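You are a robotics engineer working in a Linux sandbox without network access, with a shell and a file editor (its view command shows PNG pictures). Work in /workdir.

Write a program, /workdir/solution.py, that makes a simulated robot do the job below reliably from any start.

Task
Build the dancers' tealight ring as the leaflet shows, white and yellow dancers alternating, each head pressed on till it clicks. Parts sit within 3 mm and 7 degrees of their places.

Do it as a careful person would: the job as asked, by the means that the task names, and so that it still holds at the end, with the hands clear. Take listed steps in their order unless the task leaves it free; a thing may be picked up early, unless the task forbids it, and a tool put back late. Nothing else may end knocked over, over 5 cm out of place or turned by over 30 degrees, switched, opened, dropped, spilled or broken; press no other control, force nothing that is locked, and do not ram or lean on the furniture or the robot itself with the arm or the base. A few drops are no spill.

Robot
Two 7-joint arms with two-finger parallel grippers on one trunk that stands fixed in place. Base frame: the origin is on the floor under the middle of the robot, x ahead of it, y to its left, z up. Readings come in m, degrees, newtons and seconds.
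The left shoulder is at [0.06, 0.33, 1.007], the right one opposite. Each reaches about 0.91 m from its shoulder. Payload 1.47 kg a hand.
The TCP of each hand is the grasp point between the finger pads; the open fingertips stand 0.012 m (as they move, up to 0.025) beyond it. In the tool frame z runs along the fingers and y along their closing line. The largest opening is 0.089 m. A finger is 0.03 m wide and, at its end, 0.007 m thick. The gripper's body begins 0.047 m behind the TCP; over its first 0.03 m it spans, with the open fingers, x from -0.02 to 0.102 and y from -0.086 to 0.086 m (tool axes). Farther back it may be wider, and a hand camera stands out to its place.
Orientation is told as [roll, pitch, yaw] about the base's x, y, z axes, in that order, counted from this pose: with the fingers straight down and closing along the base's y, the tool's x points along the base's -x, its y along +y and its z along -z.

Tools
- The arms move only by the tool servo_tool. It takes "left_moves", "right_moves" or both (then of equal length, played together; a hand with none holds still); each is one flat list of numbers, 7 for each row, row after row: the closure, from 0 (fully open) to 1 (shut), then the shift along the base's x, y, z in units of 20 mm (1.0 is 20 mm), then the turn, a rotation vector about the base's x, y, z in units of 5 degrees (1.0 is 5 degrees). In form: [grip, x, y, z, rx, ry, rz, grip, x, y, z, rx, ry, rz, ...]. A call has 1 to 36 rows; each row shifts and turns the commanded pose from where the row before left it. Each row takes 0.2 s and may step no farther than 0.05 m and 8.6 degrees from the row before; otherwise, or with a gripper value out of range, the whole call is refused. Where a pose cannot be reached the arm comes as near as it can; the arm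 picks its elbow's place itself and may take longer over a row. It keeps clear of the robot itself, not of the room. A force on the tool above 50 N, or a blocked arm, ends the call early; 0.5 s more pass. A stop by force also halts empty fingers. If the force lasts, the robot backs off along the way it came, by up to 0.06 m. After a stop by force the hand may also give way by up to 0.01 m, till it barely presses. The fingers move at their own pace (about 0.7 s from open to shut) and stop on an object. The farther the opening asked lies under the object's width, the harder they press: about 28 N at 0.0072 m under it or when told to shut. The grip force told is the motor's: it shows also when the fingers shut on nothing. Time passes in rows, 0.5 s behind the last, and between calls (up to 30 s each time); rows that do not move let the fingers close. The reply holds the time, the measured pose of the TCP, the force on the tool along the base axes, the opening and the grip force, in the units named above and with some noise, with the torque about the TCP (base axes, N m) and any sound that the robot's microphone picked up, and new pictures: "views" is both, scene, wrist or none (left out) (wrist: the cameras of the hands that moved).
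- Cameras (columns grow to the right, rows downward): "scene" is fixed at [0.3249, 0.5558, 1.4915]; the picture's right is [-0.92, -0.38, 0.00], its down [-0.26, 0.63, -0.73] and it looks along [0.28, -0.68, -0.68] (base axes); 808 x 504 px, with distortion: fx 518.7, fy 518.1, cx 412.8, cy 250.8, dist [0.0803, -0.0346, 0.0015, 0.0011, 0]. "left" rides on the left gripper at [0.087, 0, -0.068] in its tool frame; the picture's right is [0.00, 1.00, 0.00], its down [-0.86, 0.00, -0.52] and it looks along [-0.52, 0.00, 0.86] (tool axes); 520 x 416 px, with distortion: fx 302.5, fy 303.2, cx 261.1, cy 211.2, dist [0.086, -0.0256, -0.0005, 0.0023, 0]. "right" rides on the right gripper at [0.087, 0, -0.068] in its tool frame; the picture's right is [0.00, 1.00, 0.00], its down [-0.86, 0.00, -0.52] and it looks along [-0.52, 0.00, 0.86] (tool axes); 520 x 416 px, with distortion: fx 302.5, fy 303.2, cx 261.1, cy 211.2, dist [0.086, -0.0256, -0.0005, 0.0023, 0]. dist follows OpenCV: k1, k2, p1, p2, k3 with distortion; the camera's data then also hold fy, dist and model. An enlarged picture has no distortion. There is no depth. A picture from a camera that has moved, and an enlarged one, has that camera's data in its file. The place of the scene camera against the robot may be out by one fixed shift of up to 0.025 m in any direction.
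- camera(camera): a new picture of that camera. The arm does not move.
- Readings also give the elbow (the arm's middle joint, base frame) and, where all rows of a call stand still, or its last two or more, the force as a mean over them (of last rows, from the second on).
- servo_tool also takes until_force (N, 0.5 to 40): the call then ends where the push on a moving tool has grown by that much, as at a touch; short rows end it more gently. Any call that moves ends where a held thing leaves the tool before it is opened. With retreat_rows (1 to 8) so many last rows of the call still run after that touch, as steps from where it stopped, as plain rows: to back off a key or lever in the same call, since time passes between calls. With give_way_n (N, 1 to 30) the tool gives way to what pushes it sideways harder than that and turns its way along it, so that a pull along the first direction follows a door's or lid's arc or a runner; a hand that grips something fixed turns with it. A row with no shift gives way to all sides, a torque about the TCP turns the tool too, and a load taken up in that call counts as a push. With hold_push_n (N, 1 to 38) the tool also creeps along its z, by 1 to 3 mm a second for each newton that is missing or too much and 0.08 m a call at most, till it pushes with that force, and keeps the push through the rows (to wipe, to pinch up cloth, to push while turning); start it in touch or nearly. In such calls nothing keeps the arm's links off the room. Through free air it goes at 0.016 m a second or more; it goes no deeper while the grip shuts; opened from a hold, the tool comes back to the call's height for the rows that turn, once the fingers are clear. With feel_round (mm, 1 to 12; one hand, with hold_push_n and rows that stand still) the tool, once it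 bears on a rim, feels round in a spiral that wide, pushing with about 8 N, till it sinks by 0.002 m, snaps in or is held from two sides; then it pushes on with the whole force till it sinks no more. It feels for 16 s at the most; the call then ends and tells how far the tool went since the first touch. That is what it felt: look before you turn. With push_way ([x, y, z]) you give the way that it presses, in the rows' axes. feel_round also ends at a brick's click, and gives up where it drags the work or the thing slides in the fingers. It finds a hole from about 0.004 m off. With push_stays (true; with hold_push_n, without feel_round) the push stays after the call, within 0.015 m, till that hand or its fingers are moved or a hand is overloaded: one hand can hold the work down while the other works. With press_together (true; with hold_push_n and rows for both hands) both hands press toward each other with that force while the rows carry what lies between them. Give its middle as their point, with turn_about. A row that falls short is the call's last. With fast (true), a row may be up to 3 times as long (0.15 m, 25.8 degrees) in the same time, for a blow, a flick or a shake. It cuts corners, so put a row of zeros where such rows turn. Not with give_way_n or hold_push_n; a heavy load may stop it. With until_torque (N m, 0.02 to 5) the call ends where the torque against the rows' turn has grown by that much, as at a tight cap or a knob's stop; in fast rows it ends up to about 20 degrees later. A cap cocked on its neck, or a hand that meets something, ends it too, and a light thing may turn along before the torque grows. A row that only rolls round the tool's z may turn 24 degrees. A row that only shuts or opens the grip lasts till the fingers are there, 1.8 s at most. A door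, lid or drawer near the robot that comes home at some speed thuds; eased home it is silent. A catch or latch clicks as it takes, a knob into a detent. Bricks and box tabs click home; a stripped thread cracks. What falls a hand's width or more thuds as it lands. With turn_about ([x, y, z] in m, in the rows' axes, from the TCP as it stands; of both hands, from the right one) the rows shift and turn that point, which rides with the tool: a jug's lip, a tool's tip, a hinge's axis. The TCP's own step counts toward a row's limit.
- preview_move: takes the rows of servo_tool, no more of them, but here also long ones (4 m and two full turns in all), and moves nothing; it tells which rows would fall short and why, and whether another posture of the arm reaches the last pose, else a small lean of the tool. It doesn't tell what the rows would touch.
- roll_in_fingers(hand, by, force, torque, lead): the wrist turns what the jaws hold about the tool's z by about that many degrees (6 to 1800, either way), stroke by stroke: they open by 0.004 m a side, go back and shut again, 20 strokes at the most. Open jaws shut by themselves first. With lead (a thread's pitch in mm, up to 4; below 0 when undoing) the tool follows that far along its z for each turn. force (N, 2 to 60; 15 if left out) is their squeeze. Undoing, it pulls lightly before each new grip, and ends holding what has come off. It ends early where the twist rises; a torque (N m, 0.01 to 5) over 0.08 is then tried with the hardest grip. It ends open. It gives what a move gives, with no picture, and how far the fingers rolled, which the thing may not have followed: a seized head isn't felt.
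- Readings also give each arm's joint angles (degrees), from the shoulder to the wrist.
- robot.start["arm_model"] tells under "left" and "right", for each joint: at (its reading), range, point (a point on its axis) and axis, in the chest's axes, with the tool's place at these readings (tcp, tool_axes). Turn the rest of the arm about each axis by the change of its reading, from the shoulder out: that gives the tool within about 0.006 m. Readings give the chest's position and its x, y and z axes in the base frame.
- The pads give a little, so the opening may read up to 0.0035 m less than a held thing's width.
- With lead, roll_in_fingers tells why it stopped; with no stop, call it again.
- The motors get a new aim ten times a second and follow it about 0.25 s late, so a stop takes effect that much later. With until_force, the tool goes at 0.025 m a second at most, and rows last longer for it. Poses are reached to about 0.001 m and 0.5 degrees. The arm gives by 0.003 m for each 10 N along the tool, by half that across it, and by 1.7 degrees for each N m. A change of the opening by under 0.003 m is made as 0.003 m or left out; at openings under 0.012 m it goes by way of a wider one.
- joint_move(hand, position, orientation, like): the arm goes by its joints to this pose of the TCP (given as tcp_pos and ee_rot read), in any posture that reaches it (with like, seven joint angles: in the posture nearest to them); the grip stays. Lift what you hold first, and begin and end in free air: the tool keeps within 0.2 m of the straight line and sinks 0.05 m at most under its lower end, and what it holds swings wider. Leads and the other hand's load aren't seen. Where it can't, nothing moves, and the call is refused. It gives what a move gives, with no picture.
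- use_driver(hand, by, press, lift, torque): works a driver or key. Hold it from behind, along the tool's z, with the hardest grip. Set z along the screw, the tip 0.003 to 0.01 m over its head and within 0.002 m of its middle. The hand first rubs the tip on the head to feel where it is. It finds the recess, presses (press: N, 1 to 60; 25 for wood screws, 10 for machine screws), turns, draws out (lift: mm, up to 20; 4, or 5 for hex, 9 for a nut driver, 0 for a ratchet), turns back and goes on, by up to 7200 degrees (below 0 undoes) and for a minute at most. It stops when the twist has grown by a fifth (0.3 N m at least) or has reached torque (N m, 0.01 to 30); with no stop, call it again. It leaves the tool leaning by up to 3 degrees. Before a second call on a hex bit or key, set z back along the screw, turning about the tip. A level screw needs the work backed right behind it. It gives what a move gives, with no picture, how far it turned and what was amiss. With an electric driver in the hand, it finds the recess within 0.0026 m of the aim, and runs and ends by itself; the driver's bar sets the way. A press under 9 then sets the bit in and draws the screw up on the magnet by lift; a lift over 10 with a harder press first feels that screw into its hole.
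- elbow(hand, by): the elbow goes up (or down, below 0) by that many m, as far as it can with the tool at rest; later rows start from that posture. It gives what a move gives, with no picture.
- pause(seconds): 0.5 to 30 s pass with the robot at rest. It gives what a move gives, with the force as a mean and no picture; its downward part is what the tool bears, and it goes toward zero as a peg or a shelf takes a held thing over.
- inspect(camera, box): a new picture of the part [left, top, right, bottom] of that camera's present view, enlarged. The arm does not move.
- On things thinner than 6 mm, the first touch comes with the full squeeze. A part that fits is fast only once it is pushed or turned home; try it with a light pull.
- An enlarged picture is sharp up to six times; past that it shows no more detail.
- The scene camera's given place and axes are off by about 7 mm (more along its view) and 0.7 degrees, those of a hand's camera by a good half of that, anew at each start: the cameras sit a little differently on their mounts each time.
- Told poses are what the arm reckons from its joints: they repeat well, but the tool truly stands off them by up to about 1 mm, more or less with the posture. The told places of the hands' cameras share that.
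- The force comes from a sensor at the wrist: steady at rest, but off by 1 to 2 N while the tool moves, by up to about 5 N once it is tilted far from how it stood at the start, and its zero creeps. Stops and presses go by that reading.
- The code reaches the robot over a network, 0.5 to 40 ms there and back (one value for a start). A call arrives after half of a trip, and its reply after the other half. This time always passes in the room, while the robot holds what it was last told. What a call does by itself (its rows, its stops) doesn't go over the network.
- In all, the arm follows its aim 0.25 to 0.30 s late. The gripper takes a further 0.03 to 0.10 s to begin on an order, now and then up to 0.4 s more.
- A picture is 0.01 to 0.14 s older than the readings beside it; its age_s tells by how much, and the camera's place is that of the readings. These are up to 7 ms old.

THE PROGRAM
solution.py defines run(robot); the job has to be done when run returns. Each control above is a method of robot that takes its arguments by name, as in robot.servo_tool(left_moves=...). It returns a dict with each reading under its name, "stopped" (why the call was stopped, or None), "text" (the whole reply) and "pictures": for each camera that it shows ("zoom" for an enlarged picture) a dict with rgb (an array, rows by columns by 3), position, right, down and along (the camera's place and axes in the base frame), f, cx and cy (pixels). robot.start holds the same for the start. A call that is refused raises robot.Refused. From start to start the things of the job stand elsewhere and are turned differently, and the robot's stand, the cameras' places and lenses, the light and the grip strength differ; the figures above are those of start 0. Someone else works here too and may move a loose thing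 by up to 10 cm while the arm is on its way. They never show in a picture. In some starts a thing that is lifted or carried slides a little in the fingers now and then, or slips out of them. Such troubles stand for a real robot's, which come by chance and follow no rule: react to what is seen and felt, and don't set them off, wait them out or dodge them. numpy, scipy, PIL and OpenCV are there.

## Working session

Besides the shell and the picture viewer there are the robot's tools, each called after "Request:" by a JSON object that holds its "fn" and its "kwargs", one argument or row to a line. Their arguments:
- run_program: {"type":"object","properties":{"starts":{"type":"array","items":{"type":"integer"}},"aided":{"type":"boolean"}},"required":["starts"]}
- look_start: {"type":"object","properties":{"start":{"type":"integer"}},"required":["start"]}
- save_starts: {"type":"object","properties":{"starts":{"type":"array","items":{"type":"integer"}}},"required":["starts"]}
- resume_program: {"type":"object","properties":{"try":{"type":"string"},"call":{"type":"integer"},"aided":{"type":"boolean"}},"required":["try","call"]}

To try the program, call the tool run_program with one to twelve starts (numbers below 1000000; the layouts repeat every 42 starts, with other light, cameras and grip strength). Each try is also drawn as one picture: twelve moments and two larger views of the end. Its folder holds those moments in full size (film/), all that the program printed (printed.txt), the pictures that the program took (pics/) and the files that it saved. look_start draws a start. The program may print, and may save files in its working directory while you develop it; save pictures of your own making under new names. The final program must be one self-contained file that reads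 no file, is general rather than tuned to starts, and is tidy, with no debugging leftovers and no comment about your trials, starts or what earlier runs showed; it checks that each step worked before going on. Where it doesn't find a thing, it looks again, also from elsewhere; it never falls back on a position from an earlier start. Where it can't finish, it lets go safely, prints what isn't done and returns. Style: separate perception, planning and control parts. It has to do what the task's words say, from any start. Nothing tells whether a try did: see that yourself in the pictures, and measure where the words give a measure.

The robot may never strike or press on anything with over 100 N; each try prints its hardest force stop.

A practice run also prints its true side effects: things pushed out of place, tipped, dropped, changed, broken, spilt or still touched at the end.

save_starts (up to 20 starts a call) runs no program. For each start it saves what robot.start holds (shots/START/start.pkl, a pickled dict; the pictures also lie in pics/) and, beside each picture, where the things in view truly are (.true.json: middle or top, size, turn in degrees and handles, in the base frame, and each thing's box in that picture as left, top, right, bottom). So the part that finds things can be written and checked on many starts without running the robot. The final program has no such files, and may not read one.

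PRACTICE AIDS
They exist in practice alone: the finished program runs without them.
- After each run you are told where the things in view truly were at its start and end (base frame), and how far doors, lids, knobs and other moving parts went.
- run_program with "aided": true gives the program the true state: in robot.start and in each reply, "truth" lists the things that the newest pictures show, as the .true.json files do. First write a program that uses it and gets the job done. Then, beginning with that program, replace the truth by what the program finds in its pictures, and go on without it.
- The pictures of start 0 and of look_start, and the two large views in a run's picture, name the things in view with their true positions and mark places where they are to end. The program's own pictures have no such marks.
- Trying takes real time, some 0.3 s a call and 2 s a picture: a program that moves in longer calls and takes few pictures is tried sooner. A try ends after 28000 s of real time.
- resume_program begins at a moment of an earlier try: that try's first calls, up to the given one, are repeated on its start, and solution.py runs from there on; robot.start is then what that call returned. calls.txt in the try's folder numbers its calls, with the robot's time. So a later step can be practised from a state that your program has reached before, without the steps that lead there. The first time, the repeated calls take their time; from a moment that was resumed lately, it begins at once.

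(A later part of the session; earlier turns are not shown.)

```bash
cd /workdir && cat src/f_plan.py
```

```text
# ======================================================================================
# Planning: postures, free space, viewpoints, grips and places to put things.
# ======================================================================================

Stand = collections.namedtuple("Stand", "pose angles")
Grip = collections.namedtuple("Grip", "tool width cost")
Approach = collections.namedtuple("Approach", "part tool hover cost")
Transfer = collections.namedtuple("Transfer", "arm grip opening pick put cost")


class Kinematics:
    """One arm's joints. Postures keep the elbow up, where it stays away from the wall."""

    FREE = [0, 1, 3, 4, 5, 6]
    SPARE_REACH, SPARE_ANGLE = 8 * MM, 8
    HOUSING = 0.058

    def __init__(self, start, hand):
        model = start["arm_model"][hand]
        chest = Pose(start["chest position"], np.array(start["chest axes"]).T)
        self.rest, self.limits = np.array(model["at"]), np.array(model["range"])
        self.points = chest.to_world(model["point"])
        self.axes = unit(np.array(model["axis"]) @ chest.rot.T)
        self.tool = chest @ Pose(model["tcp"], np.array(model["tool_axes"]).T)
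        self.shoulder, elbow, wrist = self.points[[1, 3, 5]]
        self.span = np.linalg.norm(elbow - self.shoulder) + np.linalg.norm(wrist - elbow)
        offset = self.tool.to_local(wrist)
        self.wrist_back, self.wrist_aside = -offset[2], np.hypot(*offset[:2])

    def chain(self, angles):
        """The tool's pose and each joint's point and axis."""
        rot, pos = np.eye(3), np.zeros(3)
        points, axes = np.empty((2, 7, 3))
        for k, change in enumerate(np.radians(angles - self.rest)):
            points[k], axes[k] = rot @ self.points[k] + pos, rot @ self.axes[k]
            rot = rot @ spin(self.axes[k] * change)
            pos = points[k] - rot @ self.points[k]
        return Pose(pos, rot) @ self.tool, points, axes

    def links(self, angles):
        """The middles of balls that cover the arm; the elbow's housing stands out sideways."""
        _, points, axes = self.chain(angles)
        housing, points = points[3] - self.HOUSING * axes[3], points[[1, 3, 5, 6]]
        return np.vstack([housing, points[1:], dotted(points[:-1], points[1:], 0.06)[0]])

    def reach_left(self, pose):
        shoulder = pose.to_local(self.shoulder)
        return self.span - np.hypot(np.hypot(*shoulder[:2]) - self.wrist_aside,
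                                    shoulder[2] + self.wrist_back)

    def solve(self, pose):
        """The joint angles for a pose, or None."""
        if self.reach_left(pose) < self.SPARE_REACH:
            return None
        sense = np.sign(self.axes[0, 2])
        outward = bearing(pose.pos - self.wrist_back * pose.axis - self.shoulder)
        roll = wrap(outward - bearing(swing_onto(pose.axis, -UP) @ pose.rot[:, 0]))
        lean = np.degrees(np.arctan2(pose.axis @ heading(outward), -pose.axis[2]))
        angles = np.array([sense * outward, 10, 0, 100, 0, 70 - lean, sense * roll])
        for _ in range(30):
            tool, points, axes = self.chain(angles)
            miss = np.append(pose.pos - tool.pos, 0.3 * np.radians(turn_between(tool.rot, pose.rot)))
            if np.abs(miss).max() < 1e-4:
                angles[6] = wrap(angles[6])
                inside = np.abs(angles - self.limits.mean(axis=1)) < np.ptp(self.limits, axis=1) / 2 \
                    - self.SPARE_ANGLE
                return angles if inside.all() and abs(angles[4]) < 100 else None
            slopes = np.vstack([np.cross(axes, tool.pos - points).T, 0.3 * axes.T])[:, self.FREE]
            step = np.linalg.solve(slopes.T @ slopes + 1e-5 * np.eye(6), slopes.T @ miss)
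            angles[self.FREE] += np.degrees(step * min(1, 0.4 / np.abs(step).max()))
        return None


class Space:
    """A map of how high things stand, widened by several margins."""

    MARGINS = np.array([2, 4, 8, 12, 18]) * MM
    AMPLE = 2
    LINK_SIDE, LINK_BELOW = 0.085, 0.065

    def __init__(self, table, things, least_height=0.0):
        heights = np.maximum(table.ground, np.float32(least_height))
        for thing in things:
            cloud = thing.cloud
            np.maximum.at(heights, map_cells(cloud), cloud[:, 2].astype(np.float32))

        def widened(margin):
            return cv2.dilate(heights, np.ones((2 * round(margin / CELL) + 1,) * 2, np.uint8))

        self.heights = np.array([widened(margin) for margin in self.MARGINS])
        self.for_links = widened(self.LINK_SIDE)

    def room(self, tool, opening):
        """How well a hand clears everything: from AMPLE down to 0, or -1 if it touches."""
        points, bulky = hand_points(round(opening, 3))
        points = tool.to_world(points)
        rows, columns = map_cells(points)
        for level in range(self.AMPLE, -1, -1):
            if (points[:, 2] > self.heights[level + 2 * bulky, rows, columns] + 1.2 * MM).all():
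                return level
        return -1

    def clears(self, points):
        return bool((points[:, 2] > self.heights[self.AMPLE][map_cells(points)]).all())

    def clears_links(self, links):
        return bool((links[:, 2] - self.LINK_BELOW > self.for_links[map_cells(links)]).all())


class Airway:
    """Where an arm may swing about freely: above all loose things, off leaflet, wall and robot."""

    SIGHT = turn(Y_AXIS, 9) @ CAMERA.axis

    def __init__(self, arm, space, other_links, opening, load=None):
        self.kinematics, self.space, self.other_links = arm.kinematics, space, other_links
        self.now, self.home, self.opening = arm.angles, arm.home.angles, opening
        self.load = np.empty((0, 3)) if load is None else load.cloud[::7]

    def allows(self, tool, angles, level=Space.AMPLE):
        links = self.kinematics.links(angles)
        gaps = np.linalg.norm(np.vstack([links, tool.pos])[:, None] - self.other_links, axis=2)
        return (self.space.room(tool, self.opening) >= level and self.space.clears_links(links)
                and self.space.clears(tool.to_world(self.load)) and gaps.min() > 0.19)

    def stand(self, tool):
        """The tool's pose with its posture, if the arm may be there."""
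        angles = self.kinematics.solve(tool)
        return Stand(tool, angles) if angles is not None and self.allows(tool, angles) else None

    def is_open(self, start, end):
        count = int(np.abs(end - start)[:6].max() / 2.5 + abs(end - start)[6] / 12) + 3
        return all(self.allows(self.kinematics.chain(angles)[0], angles, level=1)
                   for angles in np.linspace(start, end, count)[1:-1])

    def route(self, goal):
        """Stands that lead to the goal; the arm draws up toward its rest as far as need be."""
        folding = np.array([0, 1, 1, 1, 1, 1, 0])
        for share in (0, 0.12, 0.3, 0.6, 1):
            first, last = (angles + share * folding * (self.home - angles)
                           for angles in (self.now, goal.angles))
            for stops in ([(first + last) / 2], [first, last]) if share else ([],):
                way = [self.now, *stops, goal.angles]
                if all(self.is_open(a, b) for a, b in zip(way, way[1:])):
                    return [Stand(self.kinematics.chain(stop)[0], stop) for stop in stops] + [goal]
        raise Trouble("there is no free way for the arm")

    def lift(self, tool):
        """How far the hand must rise for itself and its load to be well above all loose things."""
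        points = np.vstack([hand_points(round(self.opening, 3))[0], self.load])
        return CLUTTER + 14 * MM - tool.to_world(points)[:, 2].min()

    def hover(self, tool):
        """A stand above a working pose, drawn in a little if the arm is too short."""
        above = tool.shifted(UP * max(self.lift(tool), 0.01))
        inward = unit(at_height(self.kinematics.shoulder - tool.pos, 0))
        stands = (self.stand(above.shifted(inward * pull * MM)) for pull in (0, 10, 20, 30))
        return next((stand for stand in stands if stand), None)

    def aimed(self, point, rots, distance):
        """The first stand, of the hand turned in these ways, that has a point in clear view."""
        stands = (self.stand(Pose(point - rot @ (CAMERA.pos + self.SIGHT * distance), rot))
                  for rot in rots)
        return next((stand for stand in stands if stand), None)

    def viewpoint(self, point, way, distance):
        """A stand from which the camera sees a point from the given direction."""
        rot = swing_onto(FINGERS_DOWN @ self.SIGHT, -way) @ FINGERS_DOWN
        rots = sorted((turn(way, roll) @ rot for roll in range(0, 360, 20)), key=lambda rot: rot[2, 2])
        return self.aimed(point, [rot for rot in rots if rot[2, 2] < -0.45], distance)

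    def effort(self, stand, after=None):
        change = stand.angles - (after.angles if after else self.now)
        return float(np.abs(change * (1, 1, 1, 1, 1, 0.7, 0.3)).max())


def level_tool(side, pitch):
    """The hand pointing down with its camera to one side, then pitched to raise the camera."""
    return turn(UP, side - 180) @ turn(Y_AXIS, pitch) @ FINGERS_DOWN


def elbow_grips():
    """Ways to hold a dancer from elbow to elbow, with a corner of each fingertip if it lies."""
    result, width = [], Dancer.ELBOWS[0] * 2
    for pitch, sense in itertools.product((0, 15, 30, 40, 50, 60, 75, 90), (1, -1)):
        rot = level_tool(90, sense * pitch)
        on_pads = np.array([13 * MM * sense * (30 <= pitch < 90), 0, fingertips(width) - 1.5 * MM])
        tool = Pose(UP * (Dancer.ELBOWS[1] - 6 * MM * (pitch < 30)) - rot @ on_pads, rot)
        if pitch >= 30:
            foremost = (sense * tool.to_world(hand_points(round(width, 3))[0])[:, 1]).max()
            tool = tool.shifted(Y_AXIS * sense * (2.6 * MM - foremost))
        result.append(Grip(tool, width, 30))
    return result


def grips(shape):
    """Ways to hold a part across its axis or by its faces, the surest first.

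    Each names a point on the axis, how far behind the fingertips it lies on the pads,
    how far off their middle, and the hand's pitch. The disc is held between rim and recess.
    """
    if shape is DISC:
        width = 61 * MM
        return [Grip(Pose((0, 49 * MM, 10.5 * MM + fingertips(width)), FINGERS_DOWN), width, 0)]
    width = Dancer.THICKNESS if isinstance(shape, Dancer) else shape.width
    pitches = (0, 15, 30, 45, 55, -15, -30, -45, -55)
    spots, asides, pitches = {
        HEAD: ([(9.5, 6.5), (9.5, 4), (7, 4), (12, 4)], (0, 5, -5, 8, -8), pitches + (60, 65)),
        HOLDER: ([(18, 6), (12, 6)], (0, 6, -6), pitches),
        TEALIGHT: ([(20, 5), (14, 6)], (0, 6, -6), pitches),
        TUBE: ([(60, 14), (45, 14)], (0,), pitches),
    }.get(shape, ([(66, 9)], (0,), (0, 12, 24, -12, -24)))
    result = elbow_grips() if isinstance(shape, Dancer) else []
    for (rank, (height, depth)), aside, pitch in itertools.product(enumerate(spots), asides, pitches):
        rot = level_tool(180, pitch)
        on_pads = np.array([aside * MM, 0, fingertips(width) - depth * MM])
        result.append(Grip(Pose(UP * height * MM - rot @ on_pads, rot), width,
                           10 * rank + 2 * abs(aside) + 0.1 * abs(pitch)))
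    if shape in (HEAD, HOLDER, TUBE):
        result += [grip._replace(tool=grip.tool.turned(turn(X_AXIS, 180), shape.middle)) for grip in result]
    return sorted(result, key=lambda grip: grip.cost)


def depth_in_hand(shape, grip, back):
    """How far the hand must draw back, in a direction of the part's frame, to be clear of it."""
    hand = grip.tool.to_world(hand_points(round(grip.width, 3))[0])
    return (shape.cloud @ back).max() - (hand @ back).min() + 2 * MM


def alike_poses(shape, pose):
    """The poses in which a part looks and fits the same."""
    if isinstance(shape, Dancer):
        return [pose, pose @ Pose(rot=turn(UP, 180))]
    level = np.cross(pose.axis, UP)
    start = bearing(level @ pose.rot) + 90 if np.linalg.norm(level) > 0.05 else 0
    return [pose @ Pose(rot=turn(UP, start + yaw)) for yaw in range(0, 360, 15)]


def best_approach(airway, space, parts, grip, gap):
    """The easiest way to have the hand, with this grip, at one of the part's rated poses."""
    kinematics, rated = airway.kinematics, []
    for part, extra in parts:
        tool = part @ grip.tool
        tilt, reach = angle_between(tool.axis, -UP), kinematics.reach_left(tool)
        if tilt > 68 or reach < kinematics.SPARE_REACH or abs(tool.rot[2, 1]) > 0.35:
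            continue
        room = space.room(tool, grip.width + 2 * gap)
        if room >= 0 and space.room(tool, grip.width) >= 0:
            roll = abs(wrap(bearing(tool.pos - kinematics.shoulder) - bearing(tool.rot[:, 0])))
            cost = (extra + 0.6 * tilt + 15 * (Space.AMPLE - room) + max(0, 0.03 - reach) / MM
                    + 0.03 * roll + 0.5 * max(0, roll - 140) + 40 * abs(tool.rot[2, 1]))
            cost += 20 * max(0, -tool.pos[1] * np.sign(kinematics.shoulder[1]))
            rated.append((cost, len(rated), part, tool))
    for cost, _, part, tool in sorted(rated)[:12]:
        angles = kinematics.solve(tool)
        if angles is None or not space.clears_links(kinematics.links(angles)):
            continue
        hover = airway.hover(tool)
        if hover and np.abs(hover.angles - angles).max() < 45:
            return Approach(part, tool, hover, cost)
    return None


def elbow_room(shape):
    """How far from the disc's middle a loose part must lie for the hand to get at it."""
    return DISC.width / 2 + shape.width / 2 + 16 * MM


class Planner:
    """Chooses arms, viewpoints, grips and places for the scene as it is known."""

    RELEASE = 5 * MM

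    def __init__(self, scene, arms):
        self.scene, self.arms = scene, arms
        self.sky = Space(scene.table, [scene.leaflet] if scene.leaflet else [], CLUTTER)
        self.dice, self.failures = np.random.default_rng(0), 0

    def whim(self):
        """A chance cost that grows with the failures in a row, so that other ways get tried."""
        return 25 * max(0, self.failures - 1) * self.dice.random()

    def space(self, but=None):
        return Space(self.scene.table, self.scene.things(but))

    def airway(self, arm, opening=WIDEST, load=None):
        other = next(other for other in self.arms if other is not arm)
        resting = np.vstack([other.kinematics.links(other.home.angles),
                             other.home.pose.to_world([np.zeros(3), CAMERA.pos])])
        return Airway(arm, self.sky, resting, opening, load)

    def present_airway(self, arm):
        return self.airway(arm, arm.opening, arm.held and arm.held.part)

    def arms_for(self, point):
        return sorted(self.arms, key=lambda arm: apart(arm.kinematics.shoulder, point))

    def all_round(self, arm, point, distances=(0.22, 0.28, 0.34)):
        """Stands that show a point with the hand turned every way, from near and far."""
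        airway, stands = self.present_airway(arm), []
        outward = bearing(point - arm.kinematics.shoulder)
        for k, roll in enumerate((-150, -90, -30, 30, 90, 150)):
            pitches = ((0, 15, 30, 45, 60), (45, 30, 60, 15, 0))[k % 2]
            choices = (airway.aimed(point, [turn(heading(outward - 90), lean) @ level_tool(outward + roll, pitch)
                                            for pitch in pitches], distance)
                       for lean in (0, 20, 35) for distance in distances[::(1, -1, 1)[k % 3]])
            stands.append(next((stand for stand in choices if stand), None))
        return [stand for stand in stands if stand]

    def lookouts(self, arm, thing, sides, distance, slant=38):
        """The stands, by side, from which nothing hides a thing."""
        airway, space, stands = self.present_airway(arm), self.space(but=thing), {}
        for side in sides:
            way = np.sin(np.radians(slant)) * heading(side) + np.cos(np.radians(slant)) * UP
            if space.clears(thing.middle + way * np.arange(0.02, distance, 4 * MM)[:, None]):
                stands[side] = airway.viewpoint(thing.middle, way, distance)
        return {side: stand for side, stand in stands.items() if stand}

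    def two_lookouts(self, thing, distances=(0.23, 0.30)):
        """An arm and two stands that show a thing from sides about square to each other."""
        sides = np.arange(0, 360, 30)
        if isinstance(thing.shape, Dancer):
            sides = bearing(thing.pose.rot[:, 0]) + np.arange(45, 360, 90)
        best = None
        for distance, slant in ((distances[0], 38), (distances[1], 38), (distances[1], 20)):
            for arm in self.arms_for(thing.middle):
                airway = self.present_airway(arm)
                stands = self.lookouts(arm, thing, sides, distance, slant)
                for a, b in itertools.permutations(stands, 2):
                    skew = abs(abs(wrap(a - b)) - 90)
                    effort = airway.effort(stands[a]) + airway.effort(stands[b], after=stands[a])
                    cost = 10 * skew + effort + 300 * (38 - slant) / 18 + 4 * self.whim()
                    if best is None or cost < best[0]:
                        best = cost, arm, [stands[a], stands[b]]
                if best and best[0] < 300:
                    return best[1:]
        if best is None:
            raise Trouble(f"the {thing.shape.name} cannot be seen from near")
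        return best[1:]

    def onto_seat(self, seat):
        """Rated poses at a seat; the tealight is let go a little before it is home."""
        poses = alike_poses(seat.shape, self.scene.at_seat(seat).pose)
        lifts = (6, 9, 12) if seat.shape is TEALIGHT else (0,)
        targets = [(pose.shifted(UP * lift * MM), 4 * lift + self.whim())
                   for pose in poses for lift in lifts]
        return lambda grip: targets

    def onto_table(self, shape, rots, spots):
        """Rated poses on free spots, raised as far as the fingers need to clear the table."""
        def targets(grip):
            result = []
            for rot in rots:
                pose = shape.resting(rot)
                lowest = (pose @ grip.tool).to_world(hand_points(round(grip.width, 3))[0])[:, 2].min()
                lift = max(0, 1.5 * MM - lowest)
                if lift < 8 * MM:
                    result += [(pose.shifted(spot + UP * lift), 5 * lift / MM + 3 * rank)
                               for rank, spot in enumerate(spots)]
            return result
        return targets

    def onto_free_spots(self, part, kept_clear):
        """Targets on the table: first upright ones, then such as lay the part on its side."""
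        spots = self.free_spots(part, kept_clear)
        upright = [turn(UP, yaw) for yaw in range(0, 360, 30)]
        lying = [rot @ turn(axis, 90) for rot in upright for axis in (X_AXIS, -X_AXIS, Y_AXIS, -Y_AXIS)]
        return [self.onto_table(part.shape, rots, spots) for rots in (upright, lying)]

    def placing(self, arm, shape, grip, targets, space):
        airway = self.airway(arm, grip.width + 2 * self.RELEASE, Thing(shape, grip.tool.inverse()))
        return best_approach(airway, space, targets(grip), grip, self.RELEASE)

    def transfer(self, part, targets):
        """The easiest way for either arm to carry a part to one of the targets, or None."""
        space, best = self.space(but=part), None
        starts = [(pose, self.whim()) for pose in alike_poses(part.shape, part.pose)]
        for gap in (8 * MM if part.shape is DISC else 10 * MM, 5 * MM):
            for grip, arm in itertools.product(grips(part.shape), self.arms_for(part.middle)):
                bound = best.cost - grip.cost if best else np.inf
                if bound <= 0:
                    break
                opening = grip.width + 2 * gap
                airway = self.airway(arm, opening, Thing(part.shape, grip.tool.inverse()))
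                pick = best_approach(airway, space, starts, grip, gap)
                put = pick and pick.cost < bound and self.placing(arm, part.shape, grip, targets, space)
                if put and pick.cost + put.cost < bound:
                    best = Transfer(arm, grip, opening, pick, put, grip.cost + pick.cost + put.cost)
            if best:
                return best
        return None

    def shifting(self, place):
        """A way to carry the disc to a place without turning it."""
        disc, (grip,), gap = self.scene.disc, grips(DISC), 8.5 * MM
        space, choices = self.space(but=disc), []
        for arm, pose, flip in itertools.product(self.arms, alike_poses(DISC, disc.pose), (0, 180)):
            held = grip._replace(tool=grip.tool @ Pose(rot=turn(UP, flip)))
            airway = self.airway(arm, grip.width + 2 * gap)
            pick = best_approach(airway, space, [(pose, 0)], held, gap)
            put = pick and best_approach(airway, space, [(Pose(place, pose.rot), 0)], held, gap)
            if put:
                choices.append(Transfer(arm, held, grip.width + 2 * gap, pick, put, pick.cost + put.cost))
        if not choices:
            raise Trouble("no hand can move the disc")
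        return min(choices, key=lambda transfer: transfer.cost)

    def pressing(self, seat):
        """An arm and its approach for bearing straight down on a head with the shut fingertips."""
        head, space, choices = self.scene.at_seat(seat), self.space(), []
        grip = Grip(Pose(UP * (HEAD.height + 4 * MM + fingertips(0)), FINGERS_DOWN), 0, 0)
        for arm in self.arms:
            poses = [(pose, 0.1 * np.linalg.norm(turn_between(arm.pose.rot, pose.rot @ FINGERS_DOWN))
                      + 30 * apart(arm.pose.pos, pose.pos) + self.whim())
                     for pose in alike_poses(HEAD, head.pose)]
            approach = best_approach(self.airway(arm, 0.03), space, poses, grip, 0)
            if approach:
                choices.append((approach.cost, len(choices), arm, approach))
        if not choices:
            raise Trouble("no hand reaches a head to press it on")
        return min(choices)[2:]

    def free_spots(self, part, kept_clear):
        """Level places within easy reach where a part can stand on its own, the best first."""
        table, radius = self.scene.table, part.shape.width / 2
        size = 2 * int((radius + 14 * MM) / CELL) + 1
        level = cv2.morphologyEx(table.ground, cv2.MORPH_GRADIENT, np.ones((size, size), np.uint8)) < MM
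        inland = cv2.distanceTransform(table.top.astype(np.uint8), cv2.DIST_L2, 5) * CELL
        empty = (self.space(but=part).heights[0] < MAT + 2 * MM).astype(np.uint8)
        gap = cv2.distanceTransform(empty, cv2.DIST_L2, 5) * CELL - radius
        reach = np.min([np.linalg.norm((MAP - arm.kinematics.shoulder)[..., :2], axis=-1)
                        for arm in self.arms], axis=0)
        good = level & (table.ground < MAT + MM) & (inland > 0.06) & (gap > 0.02)
        for point in kept_clear:
            good &= np.linalg.norm((MAP - point)[..., :2], axis=-1) > elbow_room(part.shape) + 0.03
        cost = (0.2 * np.linalg.norm((MAP - part.middle)[..., :2], axis=-1) + 3 * np.maximum(0, 0.07 - gap)
                + 2 * np.maximum(0, abs(reach - 0.5) - 0.08) + np.maximum(0, 0.12 - inland))
        spots = [Thing(part.shape, Pose(point + UP * z), -price) for point, z, price
                 in zip(*(field[good][::7] for field in (MAP, table.ground, cost)))]
        return [spot.pose.pos for spot in distinct(spots, 3, 0.05)]

    def disc_place(self):
        """Where the disc should stand so that the hands reach all its slots."""
        table, disc = self.scene.table, self.scene.disc

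        slots = np.array([disc.pose.rot @ slot.pose.pos for slot in SLOTS])

        def spare(points, arm):
            far = np.linalg.norm((points[..., None, :] + slots - arm.shoulder)[..., :2], axis=-1).max(axis=-1)
            return arm.span + arm.wrist_aside - far

        def strain(points):
            left, right = (spare(points, arm.kinematics) for arm in self.arms)
            return 10 * np.maximum(0, 0.04 - left) + 2 * np.maximum(0, 0.02 - right)

        if strain(disc.middle) < 0.1:
            return disc.pose.pos
        bare = (table.top & (table.ground < TABLE + MM)).astype(np.uint8)
        points = MAP[cv2.distanceTransform(bare, cv2.DIST_L2, 5) * CELL > DISC.width / 2 + 10 * MM][::7]
        points = np.vstack([points + UP * TABLE, disc.pose.pos])
        moved = np.linalg.norm(points - disc.pose.pos, axis=1)
        cost = strain(points) + 0.3 * moved + 0.05 * (moved > MM)
        for part in self.scene.loose:
            gap = np.linalg.norm((points - part.middle)[:, :2], axis=1) - elbow_room(part.shape)
            cost += (gap < 0) * (10 if isinstance(part.shape, Dancer) else 0.04)
        return points[cost.argmin()]
```

```bash
cd /workdir && cat src/h_job.py
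```

```text
# ======================================================================================
# The job: the leaflet's steps, each checked before the next.
# ======================================================================================

class Job:
    SETBACKS = 14
    SHOTS = {"left": [(0.44, 0.33), (0.70, 0.33)],
             "right": [(0.44, -0.325), (0.70, -0.325), (0.70, 0.0), (0.46, 0.0)]}

    def __init__(self, robot):
        self.arms = [Arm(robot, hand) for hand in ("left", "right")]
        self.scene = self.planner = None
        self.surveys = self.setbacks = 0
        self.acquainted = self.unsure = self.has_room = False
        self.lost = None
        self.unpressed, self.tries = [], collections.Counter()

    # Getting about

    def rise(self, arm):
        """Draws a hand straight up out of the things on the table."""
        airway = self.planner.present_airway(arm)
        lift = airway.lift(arm.pose)
        if lift > 6 * MM:
            hover = airway.hover(arm.pose)
            arm.move(hover.pose if hover else arm.pose.shifted(UP * lift), within=6 * MM)

    def fly(self, arm, stand):
        self.rise(arm)
        shift, twist = arm.misses(stand.pose)
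        if shift > 3 * MM or twist > 2:
            for stop in self.planner.present_airway(arm).route(stand):
                arm.swing(stop)

    def travel(self, arm, stand):
        """Takes one arm to a stand, with the other out of its way."""
        for other in self.arms:
            if other is not arm:
                self.fly(other, other.home)
        self.fly(arm, stand)

    # Looking

    def survey(self):
        """Pictures of the whole table from high above; each time from slightly elsewhere."""
        offset = (X_AXIS + UP) * 0.02 * (self.surveys % 3) + UP * 1.2
        self.surveys += 1
        rot, views = level_tool(0, 31), []
        for arm in self.arms:
            for x, y in self.SHOTS[arm.hand]:
                tool = Pose(offset + (x, y, 0) - rot @ CAMERA.pos, rot)
                angles = arm.kinematics.solve(tool)
                if angles is not None:
                    arm.swing(Stand(tool, angles))
                    views.append(arm.look())
            arm.swing(arm.home)
        return views

    def get_to_know(self):
        """Maps the table, finds the disc, sets both cameras right on it and lists the parts."""
        for arm in self.arms:
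            if self.planner:
                self.fly(arm, arm.home)
            else:
                arm.swing(arm.home)
        views = self.survey()
        for arm in self.arms:
            learn_table_tint([view for view in views if view.eye is arm.eye])
        self.scene = Scene(views)
        self.scene.find_disc(views)
        self.planner = Planner(self.scene, self.arms)
        for arm in reversed(self.arms):
            stands = self.planner.all_round(arm, self.scene.disc.middle)
            self.scene.disc = calibrate(self.looks(arm, stands), self.scene.disc)
        self.scene.table = Table(views)
        self.take_stock(views)

    def looks(self, arm, stands, *enlarged):
        views = []
        for stand in stands:
            self.travel(arm, stand)
            views.append(arm.look(*enlarged))
        if not views:
            raise Trouble(f"the {arm.hand} camera has nowhere to look from")
        return views

    def take_stock(self, views):
        """Lists the loose parts; what is not found standing is sought toppled as well."""
        scene, table = self.scene, self.scene.table
        scene.loose, parts, aslant = [], [], []
        if scene.needed(WHITE) + scene.needed(YELLOW):
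            arm, sides = self.planner.arms_for(table.rack)[0], (150, 180, 210, 120, 240)
            stands = self.planner.lookouts(arm, Thing(WHITE, Pose(table.rack)), sides, 0.34, 35)
            aslant = self.looks(arm, list(stands.values())[:3])
        for shape in (HOLDER, TEALIGHT, TUBE, WHITE, YELLOW, HEAD):
            where = (views, table.low, table.high)
            racked = (aslant, table.rack - 0.2, table.rack + 0.2)
            found = scene.sought(shape, *(racked if isinstance(shape, Dancer) else where), False)
            if shape is self.lost or len(found) < scene.needed(shape):
                found += scene.sought(shape, *where, True)
                found += scene.sought(shape, *racked, True) if isinstance(shape, Dancer) else []
            parts += found
        scene.list_loose(parts)

    def check_ring(self):
        """Looks the ring over from two sides; tells whether all that was fitted still sits."""
        scene = self.scene
        above = Thing(TUBE, scene.disc.pose.shifted(UP * 0.06))
        arm, stands = self.planner.two_lookouts(above, distances=(0.26, 0.32))
        views = self.looks(arm, stands, scene.disc.middle + UP * 0.04, 0.22)
        scene.follow_disc(views)
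        shown = [seat for seat in scene.filled if seat.shape in (TUBE, WHITE, YELLOW, HEAD)]
        gone = [seat for seat in shown if not scene.holds(seat, views)]
        scene.filled = [seat for seat in scene.filled if seat not in gone]
        self.unpressed = [seat for seat in self.unpressed if seat not in gone]
        for seat in shown:
            seat in PEGS and scene.stands_proud(seat, views)
        return not gone

    def examine(self, part):
        """Looks at a loose part from two sides; gives it as it really lies, or None."""
        arm, stands = self.planner.two_lookouts(part)
        views = self.looks(arm, stands, part.middle, part.shape.height + 0.045)
        seen = self.scene.studied(part, views)
        if seen.score < SURE:
            seen = None
        elif seen.shape is HEAD:
            seen = with_hole_known(seen, views)
        self.scene.replace(part, seen)
        return seen

    def choose(self, shape):
        """The likeliest loose part of a kind, examined."""
        while True:
            parts = [part for part in self.scene.loose if part.shape is shape]
            if not parts:
                raise Trouble(f"no loose {shape.name} is in sight", shape)
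            part = self.examine(max(parts, key=lambda part: part.score))
            if part:
                return part

    def check_grip(self, arm, view):
        """Finds how the held part lies in the fingers."""
        part = in_hand(arm.load(), view)
        arm.held = arm.held._replace(part=Thing(part.shape, arm.pose.inverse() @ part.pose, part.score))

    # Handling

    def pick(self, part, transfer):
        arm, grip, approach = transfer.arm, transfer.grip, transfer.pick
        shape, pose = part.shape, part.pose
        turned = pose.inverse() @ approach.part
        back = pose.axis if part.lean < 25 else UP
        back = back * depth_in_hand(shape, grip, back @ approach.part.rot)
        self.rise(arm)
        arm.open_to(transfer.opening)
        self.travel(arm, approach.hover)
        for near in (False, True):
            if near:
                arm.move((pose @ turned @ grip.tool).shifted(back + UP * 8 * MM))
            view = arm.look(pose.to_world(shape.middle), shape.height + shape.width + 0.02)
            pose = self.scene.confirmed(part, pose, view)
        pose = pose @ turned
        arm.move((pose @ grip.tool).shifted(back), within=1.5 * MM)
        arm.move(pose @ grip.tool, guarded=True, within=1.5 * MM)
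        arm.shut()
        if abs(arm.opening + MM - grip.width) > 3 * MM:
            arm.open_to(transfer.opening)
            raise Trouble(f"the fingers did not close on the {shape.name}")
        arm.held = Held(Thing(shape, squared(arm.pose.inverse() @ pose, shape)), arm.opening)
        self.scene.replace(part)
        if shape is not DISC:
            arm.line(arm.pose.shifted(UP * 0.015), pace=4 * MM)
            self.rise(arm)
            self.check_grip(arm, arm.look(arm.load().middle, shape.height + shape.width))

    def let_go(self, arm):
        arm.open_to(arm.opening + 2 * Planner.RELEASE + MM)
        arm.move(arm.pose.shifted(UP * 0.02), within=6 * MM)

    def set_down(self, arm, approach):
        """Stands the held part on the table."""
        self.travel(arm, approach.hover)
        shape = arm.held.part.shape
        self.check_grip(arm, arm.look(arm.load().middle, shape.height + shape.width))
        tool = approach.part @ arm.held.part.pose.inverse()
        arm.move(tool.shifted(UP * 6 * MM))
        arm.line(tool, touch=3)
        part = Thing(shape, approach.part, 1.0)
        self.let_go(arm)
        self.scene.loose.append(part)
        return part

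    def put_aside(self, part, kept_clear):
        """Moves a part to a free spot within easy reach, upright or at least on its side."""
        for targets in self.planner.onto_free_spots(part, kept_clear):
            transfer = self.planner.transfer(part, targets)
            if transfer:
                self.pick(part, transfer)
                return self.set_down(transfer.arm, transfer.put)
        raise Trouble(f"no hand can take the {part.shape.name}")

    def make_room(self):
        """Clears the space round the disc and brings the disc within reach of the hands."""
        scene = self.scene
        start, place = scene.disc.pose.pos, self.planner.disc_place()
        way = np.linspace(start, place, 5)
        for part in list(scene.loose):
            if part.shape not in (WHITE, YELLOW) and \
                    min(apart(part.middle, point) for point in way) < elbow_room(part.shape):
                part = self.examine(part)
                if part:
                    self.put_aside(part, way)
        if apart(start, place) > MM and not scene.filled:
            self.move_disc(place)

    def move_disc(self, place):
        disc = self.scene.disc
        transfer = self.planner.shifting(place)
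        arm = transfer.arm
        self.pick(disc, transfer)
        lift = UP * 12 * MM
        shift = at_height(place - disc.pose.pos, 0)
        arm.line(arm.pose.shifted(lift), pace=4 * MM)
        arm.move(arm.pose.shifted(shift))
        arm.press(3, 1.6)
        self.scene.disc = Thing(DISC, disc.pose.shifted(shift))
        arm.open_to(transfer.opening)
        self.rise(arm)
        self.scene.follow_disc([arm.look()])

    def insert(self, arm, seat, approach):
        """Takes the held part to its seat, looking at both on the way down, and lets it in."""
        scene, shape = self.scene, seat.shape
        self.travel(arm, approach.hover)
        turned = Pose(rot=scene.at_seat(seat).pose.rot.T @ approach.part.rot)
        for height in (0.016, 2.5 * MM):
            view = arm.look()
            self.check_grip(arm, view)
            goal = scene.aim(seat, view, arm.load()) @ turned
            arm.move(goal.shifted(UP * (seat.depth + height)) @ arm.held.part.pose.inverse(),
                     guarded=height < 0.01, within=MM if height < 0.01 else 2.5 * MM)

        def missing():
            return arm.load().pose.pos[2] - goal.pos[2]

        arm.press(3 if shape is HEAD else 5, (2.0 if shape is HEAD else 1.2) + 50 * seat.depth)
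        if missing() > seat.depth - 3 * MM:
            arm.press(6, 0.4, feel_round=4)
        if missing() > seat.depth - 3 * MM:
            raise Trouble(f"the {shape.name} does not go in")
        if shape is not TEALIGHT and missing() > 2.5 * MM:
            arm.press(10, 1.0)
        self.let_go(arm)
        scene.filled.append(seat)
        scene.loose = [part for part in scene.loose if scene.needed(part.shape)]
        self.rise(arm)
        self.check_seat(seat, [arm.look(scene.at_seat(seat).middle, shape.height + shape.width + 0.02)])

    def check_seat(self, seat, views):
        if not self.scene.holds(seat, views):
            self.scene.filled.remove(seat)
            raise Trouble(f"the {seat.shape.name} does not sit in its place", seat.shape)
        self.planner.failures = 0
        if seat in PEGS:
            self.unpressed.append(seat)

    def click(self, seat):
        """Presses a head on with the shut fingertips."""
        arm, approach = self.planner.pressing(seat)
        self.travel(arm, approach.hover)
        arm.shut()
        before = self.scene.at_seat(seat).middle
        self.scene.follow_disc([arm.look()])
        arm.move(approach.tool.shifted(self.scene.at_seat(seat).middle - before), guarded=True, within=MM)
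        clicked = arm.press_till_click()
        self.tries[seat.pose] += 1
        if clicked or self.tries[seat.pose] == 3:
            self.unpressed.remove(seat)

    def fill(self, seat):
        """One of the leaflet's steps; a part that cannot go straight to its seat is set right first."""
        part = self.choose(seat.shape)
        transfer = self.planner.transfer(part, self.planner.onto_seat(seat))
        if transfer is None:
            self.put_aside(part, [self.scene.disc.middle])
        else:
            self.pick(part, transfer)
            self.insert(transfer.arm, seat, transfer.put)

    def carry_on(self, arm):
        """Goes on with a part that is still in the hand after a setback."""
        part, planner, seat = arm.load(), self.planner, self.scene.empty_seats()[0]
        grip, space = Grip(arm.held.part.pose.inverse(), arm.held.width, 0), planner.space()
        put = seat.shape is part.shape and self.setbacks % 3 and self.has_room \
            and planner.placing(arm, part.shape, grip, planner.onto_seat(seat), space)
        if put:
            return self.insert(arm, seat, put)
        for targets in planner.onto_free_spots(part, [self.scene.disc.middle]):
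            put = planner.placing(arm, part.shape, grip, targets, space)
            if put:
                return self.set_down(arm, put)
        raise Trouble(f"there is no place to put the {part.shape.name}")

    def look_again(self):
        """After a setback: hands out of the way, then a new look at whatever may have changed."""
        scene, before = self.scene, self.scene.disc
        for arm in self.arms:
            self.rise(arm)
        arm = next((arm for arm in self.arms if arm.held), None)
        if arm:
            stands = self.planner.all_round(arm, before.middle, distances=(0.38, 0.34))
            scene.find_disc(self.looks(arm, stands[2:3] or stands[:1]))
        else:
            for arm in self.arms:
                self.fly(arm, arm.home)
            views = self.survey()
            scene.find_disc(views)
            if scene.filled:
                self.check_ring()
            self.take_stock(views)
        self.has_room = self.has_room and apart(before.middle, scene.disc.middle) < 0.02

    def step(self):
        """Does the next thing that is needed; tells whether there was any."""
        holding = next((arm for arm in self.arms if arm.held), None)
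        if not self.acquainted:
            self.get_to_know()
            self.acquainted, self.unsure = True, False
        elif self.unsure:
            self.look_again()
            self.unsure = False
        elif holding:
            self.carry_on(holding)
        elif not self.has_room:
            self.make_room()
            self.has_room = True
        elif self.unpressed:
            self.click(self.unpressed[0])
        elif self.scene.empty_seats():
            self.fill(self.scene.empty_seats()[0])
        elif self.check_ring():
            return False
        else:
            raise Trouble("a part has left its place")
        return True

    def work(self):
        while self.setbacks < self.SETBACKS:
            try:
                if not self.step():
                    break
            except Trouble as trouble:
                print(f"Setback: {trouble}.")
                self.setbacks += 1
                if self.planner:
                    self.planner.failures += 1
                self.unsure = True
                self.lost = trouble.shape or self.lost
        for arm in self.arms:
            self.fly(arm, arm.home)


def run(robot):
    Job(robot).work()
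```

```bash
cd /workdir && cat tail.py dbuild.sh build.sh tr.sh lg.sh ed.py; cat dv.py
```

```text
# ---------------------------------------------------------------- development only
import pickle, time, sys, traceback, os
_LOG = open("log.txt", "w")
_REC = []
_ST = {"n": 0, "truth": {}, "job": None, "clock": 0, "t0": time.time()}
_NAMES = {'slotted disc': [DISC], 'dancer': [WHITE, YELLOW], 'brass holder': [HOLDER], 'battery tealight': [TEALIGHT], 'clear tube shade': [TUBE], 'bead head': [HEAD]}
_SHAPES = {s.name: s for s in (DISC, LEAFLET, HOLDER, TEALIGHT, TUBE, HEAD, WHITE, YELLOW)}
np.set_printoptions(precision=4, suppress=True, linewidth=200)


def LOG(*a):
    print(f"[{_ST['n']:3d} {_ST['clock']:6.1f}]", *a, file=_LOG, flush=True)


def _pk(t):
    return None if t is None else (t.shape.name, t.pose.pos, t.pose.rot, t.score)


def _up(t):
    return None if t is None else Thing(_SHAPES[t[0]], Pose(t[1], t[2]), t[3])


def _err(t):
    if t is None:
        return "None"
    c = t.pose.to_world(UP * (0.0225 if t.shape is TEALIGHT else t.shape.height / 2))
    tr = [q for q in _ST["truth"].values() if t.shape in _NAMES.get(q["name"], [])] if _ST["truth"] else []
    s = f"{t.shape.name} {np.round(c, 4)} lean {t.lean:.1f} yaw {bearing(t.pose.rot[:, 0]):.1f} sc {t.score:.2f}"
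    if tr:
        q = min(tr, key=lambda q: np.linalg.norm(c - q["centre"]))
        s += f" | err {np.round((c - q['centre']) * 1e3, 1)} tilt {q['tilt']} yaw {q['yaw']}"
    return s


def _state(job):
    sc = job.scene
    d = {"eyes": [(a.eye.mount.pos, a.eye.mount.rot, a.eye.table_tint, a.eye.bias) for a in job.arms],
         "closure": [a.closure for a in job.arms],
         "held": [a.held and (_pk(a.held.part), a.held.width) for a in job.arms],
         "job": {k: v for k, v in vars(job).items() if isinstance(v, (int, bool, float, str))},
         "lost": job.lost and job.lost.name,
         "unpressed": [SEATS.index(s) for s in job.unpressed]}
    if sc is not None:
        d.update(leaflet=_pk(sc.leaflet), disc=_pk(sc.disc), loose=[_pk(t) for t in sc.loose],
                 filled=[SEATS.index(s) for s in sc.filled])
    return d


def _restore(job, d, table):
    for a, (p, r, t, a.eye.bias), c, h in zip(job.arms, d["eyes"], d["closure"], d["held"]):
        a.eye.mount, a.eye.table_tint, a.closure = Pose(p, r), t, c
        a.held = h and Held(_up(h[0]), h[1])
    vars(job).update(d["job"])
    job.lost = d["lost"] and _SHAPES[d["lost"]]
    job.unpressed = [SEATS[k] for k in d["unpressed"]]
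    sc = job.scene = Scene.__new__(Scene)
    sc.table = Table.__new__(Table)
    vars(sc.table).update(table)
    sc.leaflet, sc.disc, sc.loose = _up(d["leaflet"]), _up(d["disc"]), [_up(t) for t in d["loose"]]
    sc.filled = [SEATS[k] for k in d["filled"]]
    job.planner = Planner(sc, job.arms)


class _Robot:
    def __init__(self, robot):
        self._r, self.start, self.Refused = robot, dict(robot.start), robot.Refused

    def __getattr__(self, name):
        def call(**kw):
            _ST["n"] += 1
            try:
                r = getattr(self._r, name)(**kw)
            except self.Refused as e:
                LOG("REFUSED", name, e)
                raise
            _ST["clock"] = r.get("clock", _ST["clock"])
            if r.get("pictures") and r.get("truth"):
                tr = r["truth"]["things"] if isinstance(r["truth"], dict) else r["truth"]
                _ST["truth"] = dict(enumerate(tr))
            h = kw.get("hand") or kw.get("camera") or ("left" if "left_moves" in kw else "right")
            if name not in ("camera", "inspect"):
                mv = kw.get(h + "_moves")
                what = f"{len(mv)//7}r g{mv[0]:.2f} d{np.round(np.array(mv[1:4])*len(mv)/7*20,1)}" if mv else ""
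                opt = {k: v for k, v in kw.items() if k in ("until_force", "hold_push_n", "feel_round", "give_way_n")}
                LOG("    .", name[:5], h[0], what, opt or "", "->", np.array(r[h + "_tcp_pos"]), "F", np.array(r[h + "_wrist_force"]),
                    "w", r[h + "_gripper_width"], (r.get("stopped") or "")[:70], r.get("heard") or "")
            return r
        return call


def _wrap(owner, name, show):
    f = getattr(owner, name) if not isinstance(owner, dict) else owner[name]

    def g(*a, **k):
        t = time.process_time()
        try:
            r = f(*a, **k)
        except Trouble as e:
            LOG(name, "TROUBLE", e)
            raise
        LOG(name, show(r, *a), f"({time.process_time() - t:.1f}s)")
        return r
    if isinstance(owner, dict):
        owner[name] = g
    else:
        setattr(owner, name, g)


def _ap(a):
    return f"[{np.round(a.tool.pos, 3)} tilt {angle_between(a.tool.axis, -UP):.0f} cam {bearing(a.tool.rot[:, 0]):.0f} c{a.cost:.0f}]"


def _tr(r, *a):
    return r and f"{r.arm.hand} grip {np.round(r.grip.tool.pos * 1e3)} pitch {np.degrees(np.arcsin(r.grip.tool.rot[2, 0])):.0f} open {r.opening:.3f} {_ap(r.pick)} {_ap(r.put)}"


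_wrap(Scene, "find_disc", lambda r, s, *a: _err(s.disc) + " ; " + _err(s.leaflet))
_wrap(Scene, "follow_disc", lambda r, s, *a: _err(s.disc))
_wrap(Scene, "list_loose", lambda r, s, *a: "".join("\n        " + _err(t).split(" |")[0] for t in s.loose))
_wrap(Scene, "studied", lambda r, *a: _err(r))
_wrap(Scene, "seen_at_seat", lambda r, *a: _err(r))
_wrap(Scene, "confirmed", lambda r, s, p, *a: _err(Thing(p.shape, r)))
_wrap(Scene, "holds", lambda r, *a: r)
_wrap(Scene, "stands_proud", lambda r, *a: r)
_wrap(globals(), "in_hand", lambda r, p, v, *a: _err(r) + f" change {np.round((r.pose.pos - p.pose.pos) @ v.tool.rot * 1e3, 1)}")
_wrap(globals(), "calibrate", lambda r, v, *a: f"{len(v)} views {_err(r)} mount {v[0].eye.mount.pos * 1e3} {turn_between(np.eye(3), v[0].eye.mount.rot)} bias {v[0].eye.bias[2]*1e3:.1f}")
_wrap(globals(), "with_hole_known", lambda r, h, v: f"{r and round(r.lean)} " + str([[None if d is None else round(float(d), 2) for d in (hole_darkness(w, h, e) for w in v)] for e in (0, 1)]))
_wrap(Planner, "transfer", _tr)
_wrap(Planner, "shifting", _tr)
_wrap(Planner, "disc_place", lambda r, *a: r)
_wrap(Planner, "two_lookouts", lambda r, *a: r[0].hand)
_wrap(Planner, "pressing", lambda r, *a: r[0].hand + _ap(r[1]))
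_look = Arm.look


def _look2(self, *a, **k):
    v = _look(self, *a, **k)
    job = _ST["job"]
    _REC.append(dict(n=_ST["n"], hand=self.hand, tool=(v.told_tool.pos, v.tool.rot), opening=self.opening, tag=(lambda f: f.f_back.f_code.co_name if f.f_code.co_name == "looks" else f.f_code.co_name)(sys._getframe(1)),
                     state=_state(job), truth=list(_ST["truth"].values())))
    LOG("    look", _REC[-1]["tag"])
    return v


Arm.look = _look2
_step = Job.step
_STATES = {}


def _step2(self):
    if self.acquainted:
        _STATES[_ST["n"]] = _state(self)
        LOG("==== STEP filled", len(self.scene.filled), "real", round(time.time() - _ST["t0"]))
        if STOP_AT is not None and len(self.scene.filled) >= STOP_AT and not self.unpressed:
            return False
    try:
        return _step(self)
    except Trouble as e:
        LOG("!!!! TROUBLE", e, "@", "/".join(f.name for f in traceback.extract_tb(e.__traceback__)[2:] if f.name != "g"))
        if self.setbacks >= MAX_SETBACKS:
            raise SystemExit
        raise


Job.step = _step2


def run(robot):
    rb = _Robot(robot)
    old = None
    if RESUME:
        old = pickle.load(open(f"/workdir/runs/{RESUME[0]}/rec.pkl", "rb"))
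        for k in ("arm_model", "pictures"):
            rb.start[k] = old["start"][k]
        _ST["n"] = RESUME[1]
    job = _ST["job"] = Job(rb)
    if old:
        _restore(job, old["states"][RESUME[1]], old["table"])
    try:
        job.work()
    except SystemExit:
        pass
    except BaseException:
        LOG(traceback.format_exc())
        print(traceback.format_exc()[-200:])
    finally:
        LOG("END real", round(time.time() - _ST["t0"]))
        print("filled", job.scene and len(job.scene.filled), "calls", _ST["n"], "clock", _ST["clock"], "real", round(time.time() - _ST["t0"]))
        pickle.dump(dict(looks=_REC, states=_STATES, table=job.scene and vars(job.scene.table),
                         start={k: v for k, v in rb.start.items() if k != "pictures"} | {"pictures": {h: rb.start["pictures"][h] for h in ("left", "right")}}), open("rec.pkl", "wb"))
# dbuild.sh [stop_at] [try call]
cd /workdir; cat src/[a-z]_*.py tail.py > solution.py
echo "MAX_SETBACKS = ${MS:-4}" >> solution.py; echo "STOP_AT = ${1:-None}" >> solution.py
if [ -n "$2" ]; then echo "RESUME = ('$2', $3)" >> solution.py; else echo "RESUME = None" >> solution.py; fi
python lint.py solution.py
cd /workdir; cat src/[a-z]_*.py > ${1:-solution.py}
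# tr.sh run [before] : troubles with context
grep -v "    look " runs/$1/log.txt | grep -B${2:-6} "!!!! \|Traceback\|Error" | cut -c1-${3:-170} | sed 's/  */ /g'
# lg.sh run from to : calls from..to
awk -v a=$2 -v b=$3 '/^\[/{n=substr($0,2,3)+0} n>=a&&n<=b' runs/$1/log.txt | grep -v "    look " | cut -c1-${4:-170} | sed 's/  */ /g'
def sub(f,a,b):
    f=f if '/' in f or f=='tail.py' else __import__('glob').glob(f'/workdir/src/{f}_*.py')[0]
    s=open(f).read();assert s.count(a)==1,(f,a[:80],s.count(a));open(f,'w').write(s.replace(a,b))
from dev import *
import time
exec(''.join(open(f).read() for f in sorted(glob.glob('/workdir/src/[a-z]_*.py'))))
def view_of(f,eye,opening=WIDEST):
    p=pic(f);told=Pose(p['position'],Rotation.from_matrix(np.array([p['right'],p['down'],p['along']]).T).as_matrix())
    return View(p,eye,told@CAMERA.inverse(),opening)
def overlay(v,things,scale=2,colour=(0,255,0)):
    im=draw(v,[],scale=scale)
    for t in things:
        P=t.pose.to_world(t.shape.edges(t.pose.to_local(v.pose.pos))[0]);P=P[v.pose.to_local(P)[:,2]>.02];draw(v,P,colour,scale,im)
    return im
SH={'slotted disc':DISC,'dancer':WHITE,'brass holder':HOLDER,'battery tealight':TEALIGHT,'clear tube shade':TUBE,'bead head':HEAD}
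def true_thing(t):
    s=SH[t['name']];R=turn(UP,t['yaw']+(30 if s is DISC else 0));c=np.array(t['centre'])
    return Thing(s,Pose(at_height(c,t['foot_top_z'][0] if t['tilt']<45 else c[2]-.0095),R))
_SHAPES = {s.name: s for s in (DISC, LEAFLET, HOLDER, TEALIGHT, TUBE, HEAD, WHITE, YELLOW)}
def up(t): return None if t is None else Thing(_SHAPES[t[0]], Pose(t[1], t[2]), t[3])
class Run:
    def __init__(s,name):
        s.dir='/workdir/runs/'+name;s.d=pickle.load(open(s.dir+'/rec.pkl','rb'));s.looks={l['n']:l for l in s.d['looks']}
        s.files=sorted((f for f in glob.glob(s.dir+'/pics/*.png') if not os.path.basename(f).startswith('000_')),key=lambda f:int(os.path.basename(f).split('_')[0]));s.files=s.files[len(s.files)-len(s.looks):]
    def eye(s,hand,n=None):
        st=s.looks[n or max(s.looks)]['state'];p,r,t,b=st['eyes'][hand=='right'];e=Eye();e.bias=b;e.mount=Pose(p,r);e.table_tint=t;return e
    def view(s,n,eye=None):
        l=s.looks[n];f=[s.files[sorted(s.looks).index(n)]]
        return View(pic(f[0]),eye or s.eye(l['hand']),Pose(*l['tool']),l['opening'])
    def tagged(s,tag,hand=None): return [n for n,l in s.looks.items() if l['tag']==tag and hand in(None,l['hand'])]
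    def scene(s,n):
        d=s.looks[n]['state'];sc=Scene.__new__(Scene);sc.table=Table.__new__(Table);vars(sc.table).update(s.d['table'])
        sc.leaflet,sc.disc,sc.loose=up(d['leaflet']),up(d['disc']),[up(t) for t in d['loose']];sc.filled=[SEATS[k] for k in d['filled']];return sc
    def load(s,n):
        l=s.looks[n];h=l['state']['held'][l['hand']=='right'];t=up(h[0]);return Thing(t.shape,Pose(*l['tool']).shifted(s.eye(l['hand']).bias)@t.pose)
    def truth(s,n,name=None): return [t for t in s.looks[n]['truth'] if name in(None,t['name'])]
class FakeRobot:
    def __init__(s,start): s.start=start
def job_at(R,n,state=None):
    """A job in the state of look n, arms at home."""
    st=dict(R.d['start']);job=Job(FakeRobot(st));job.scene=R.scene(n)
    for a in job.arms: a.eye=R.eye(a.hand);a.angles=a.home.angles;a.told=a.home.pose
    job.planner=Planner(job.scene,job.arms);return job
def ap(a): return f"[{np.round(a.tool.pos, 3)} tilt {angle_between(a.tool.axis, -UP):.0f} cam {bearing(a.tool.rot[:, 0]):.0f} c{a.cost:.0f} lean {angle_between(a.part.axis,UP):.0f} z {a.part.pos[2]:.4f}]"
def trs(r): return r and f"{r.arm.hand} grip {np.round(r.grip.tool.pos * 1e3)} w{r.grip.width*1e3:.0f} pitch {np.degrees(np.arcsin(r.grip.tool.rot[2, 0])):.0f} open {r.opening:.3f} {ap(r.pick)} {ap(r.put)}"
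```

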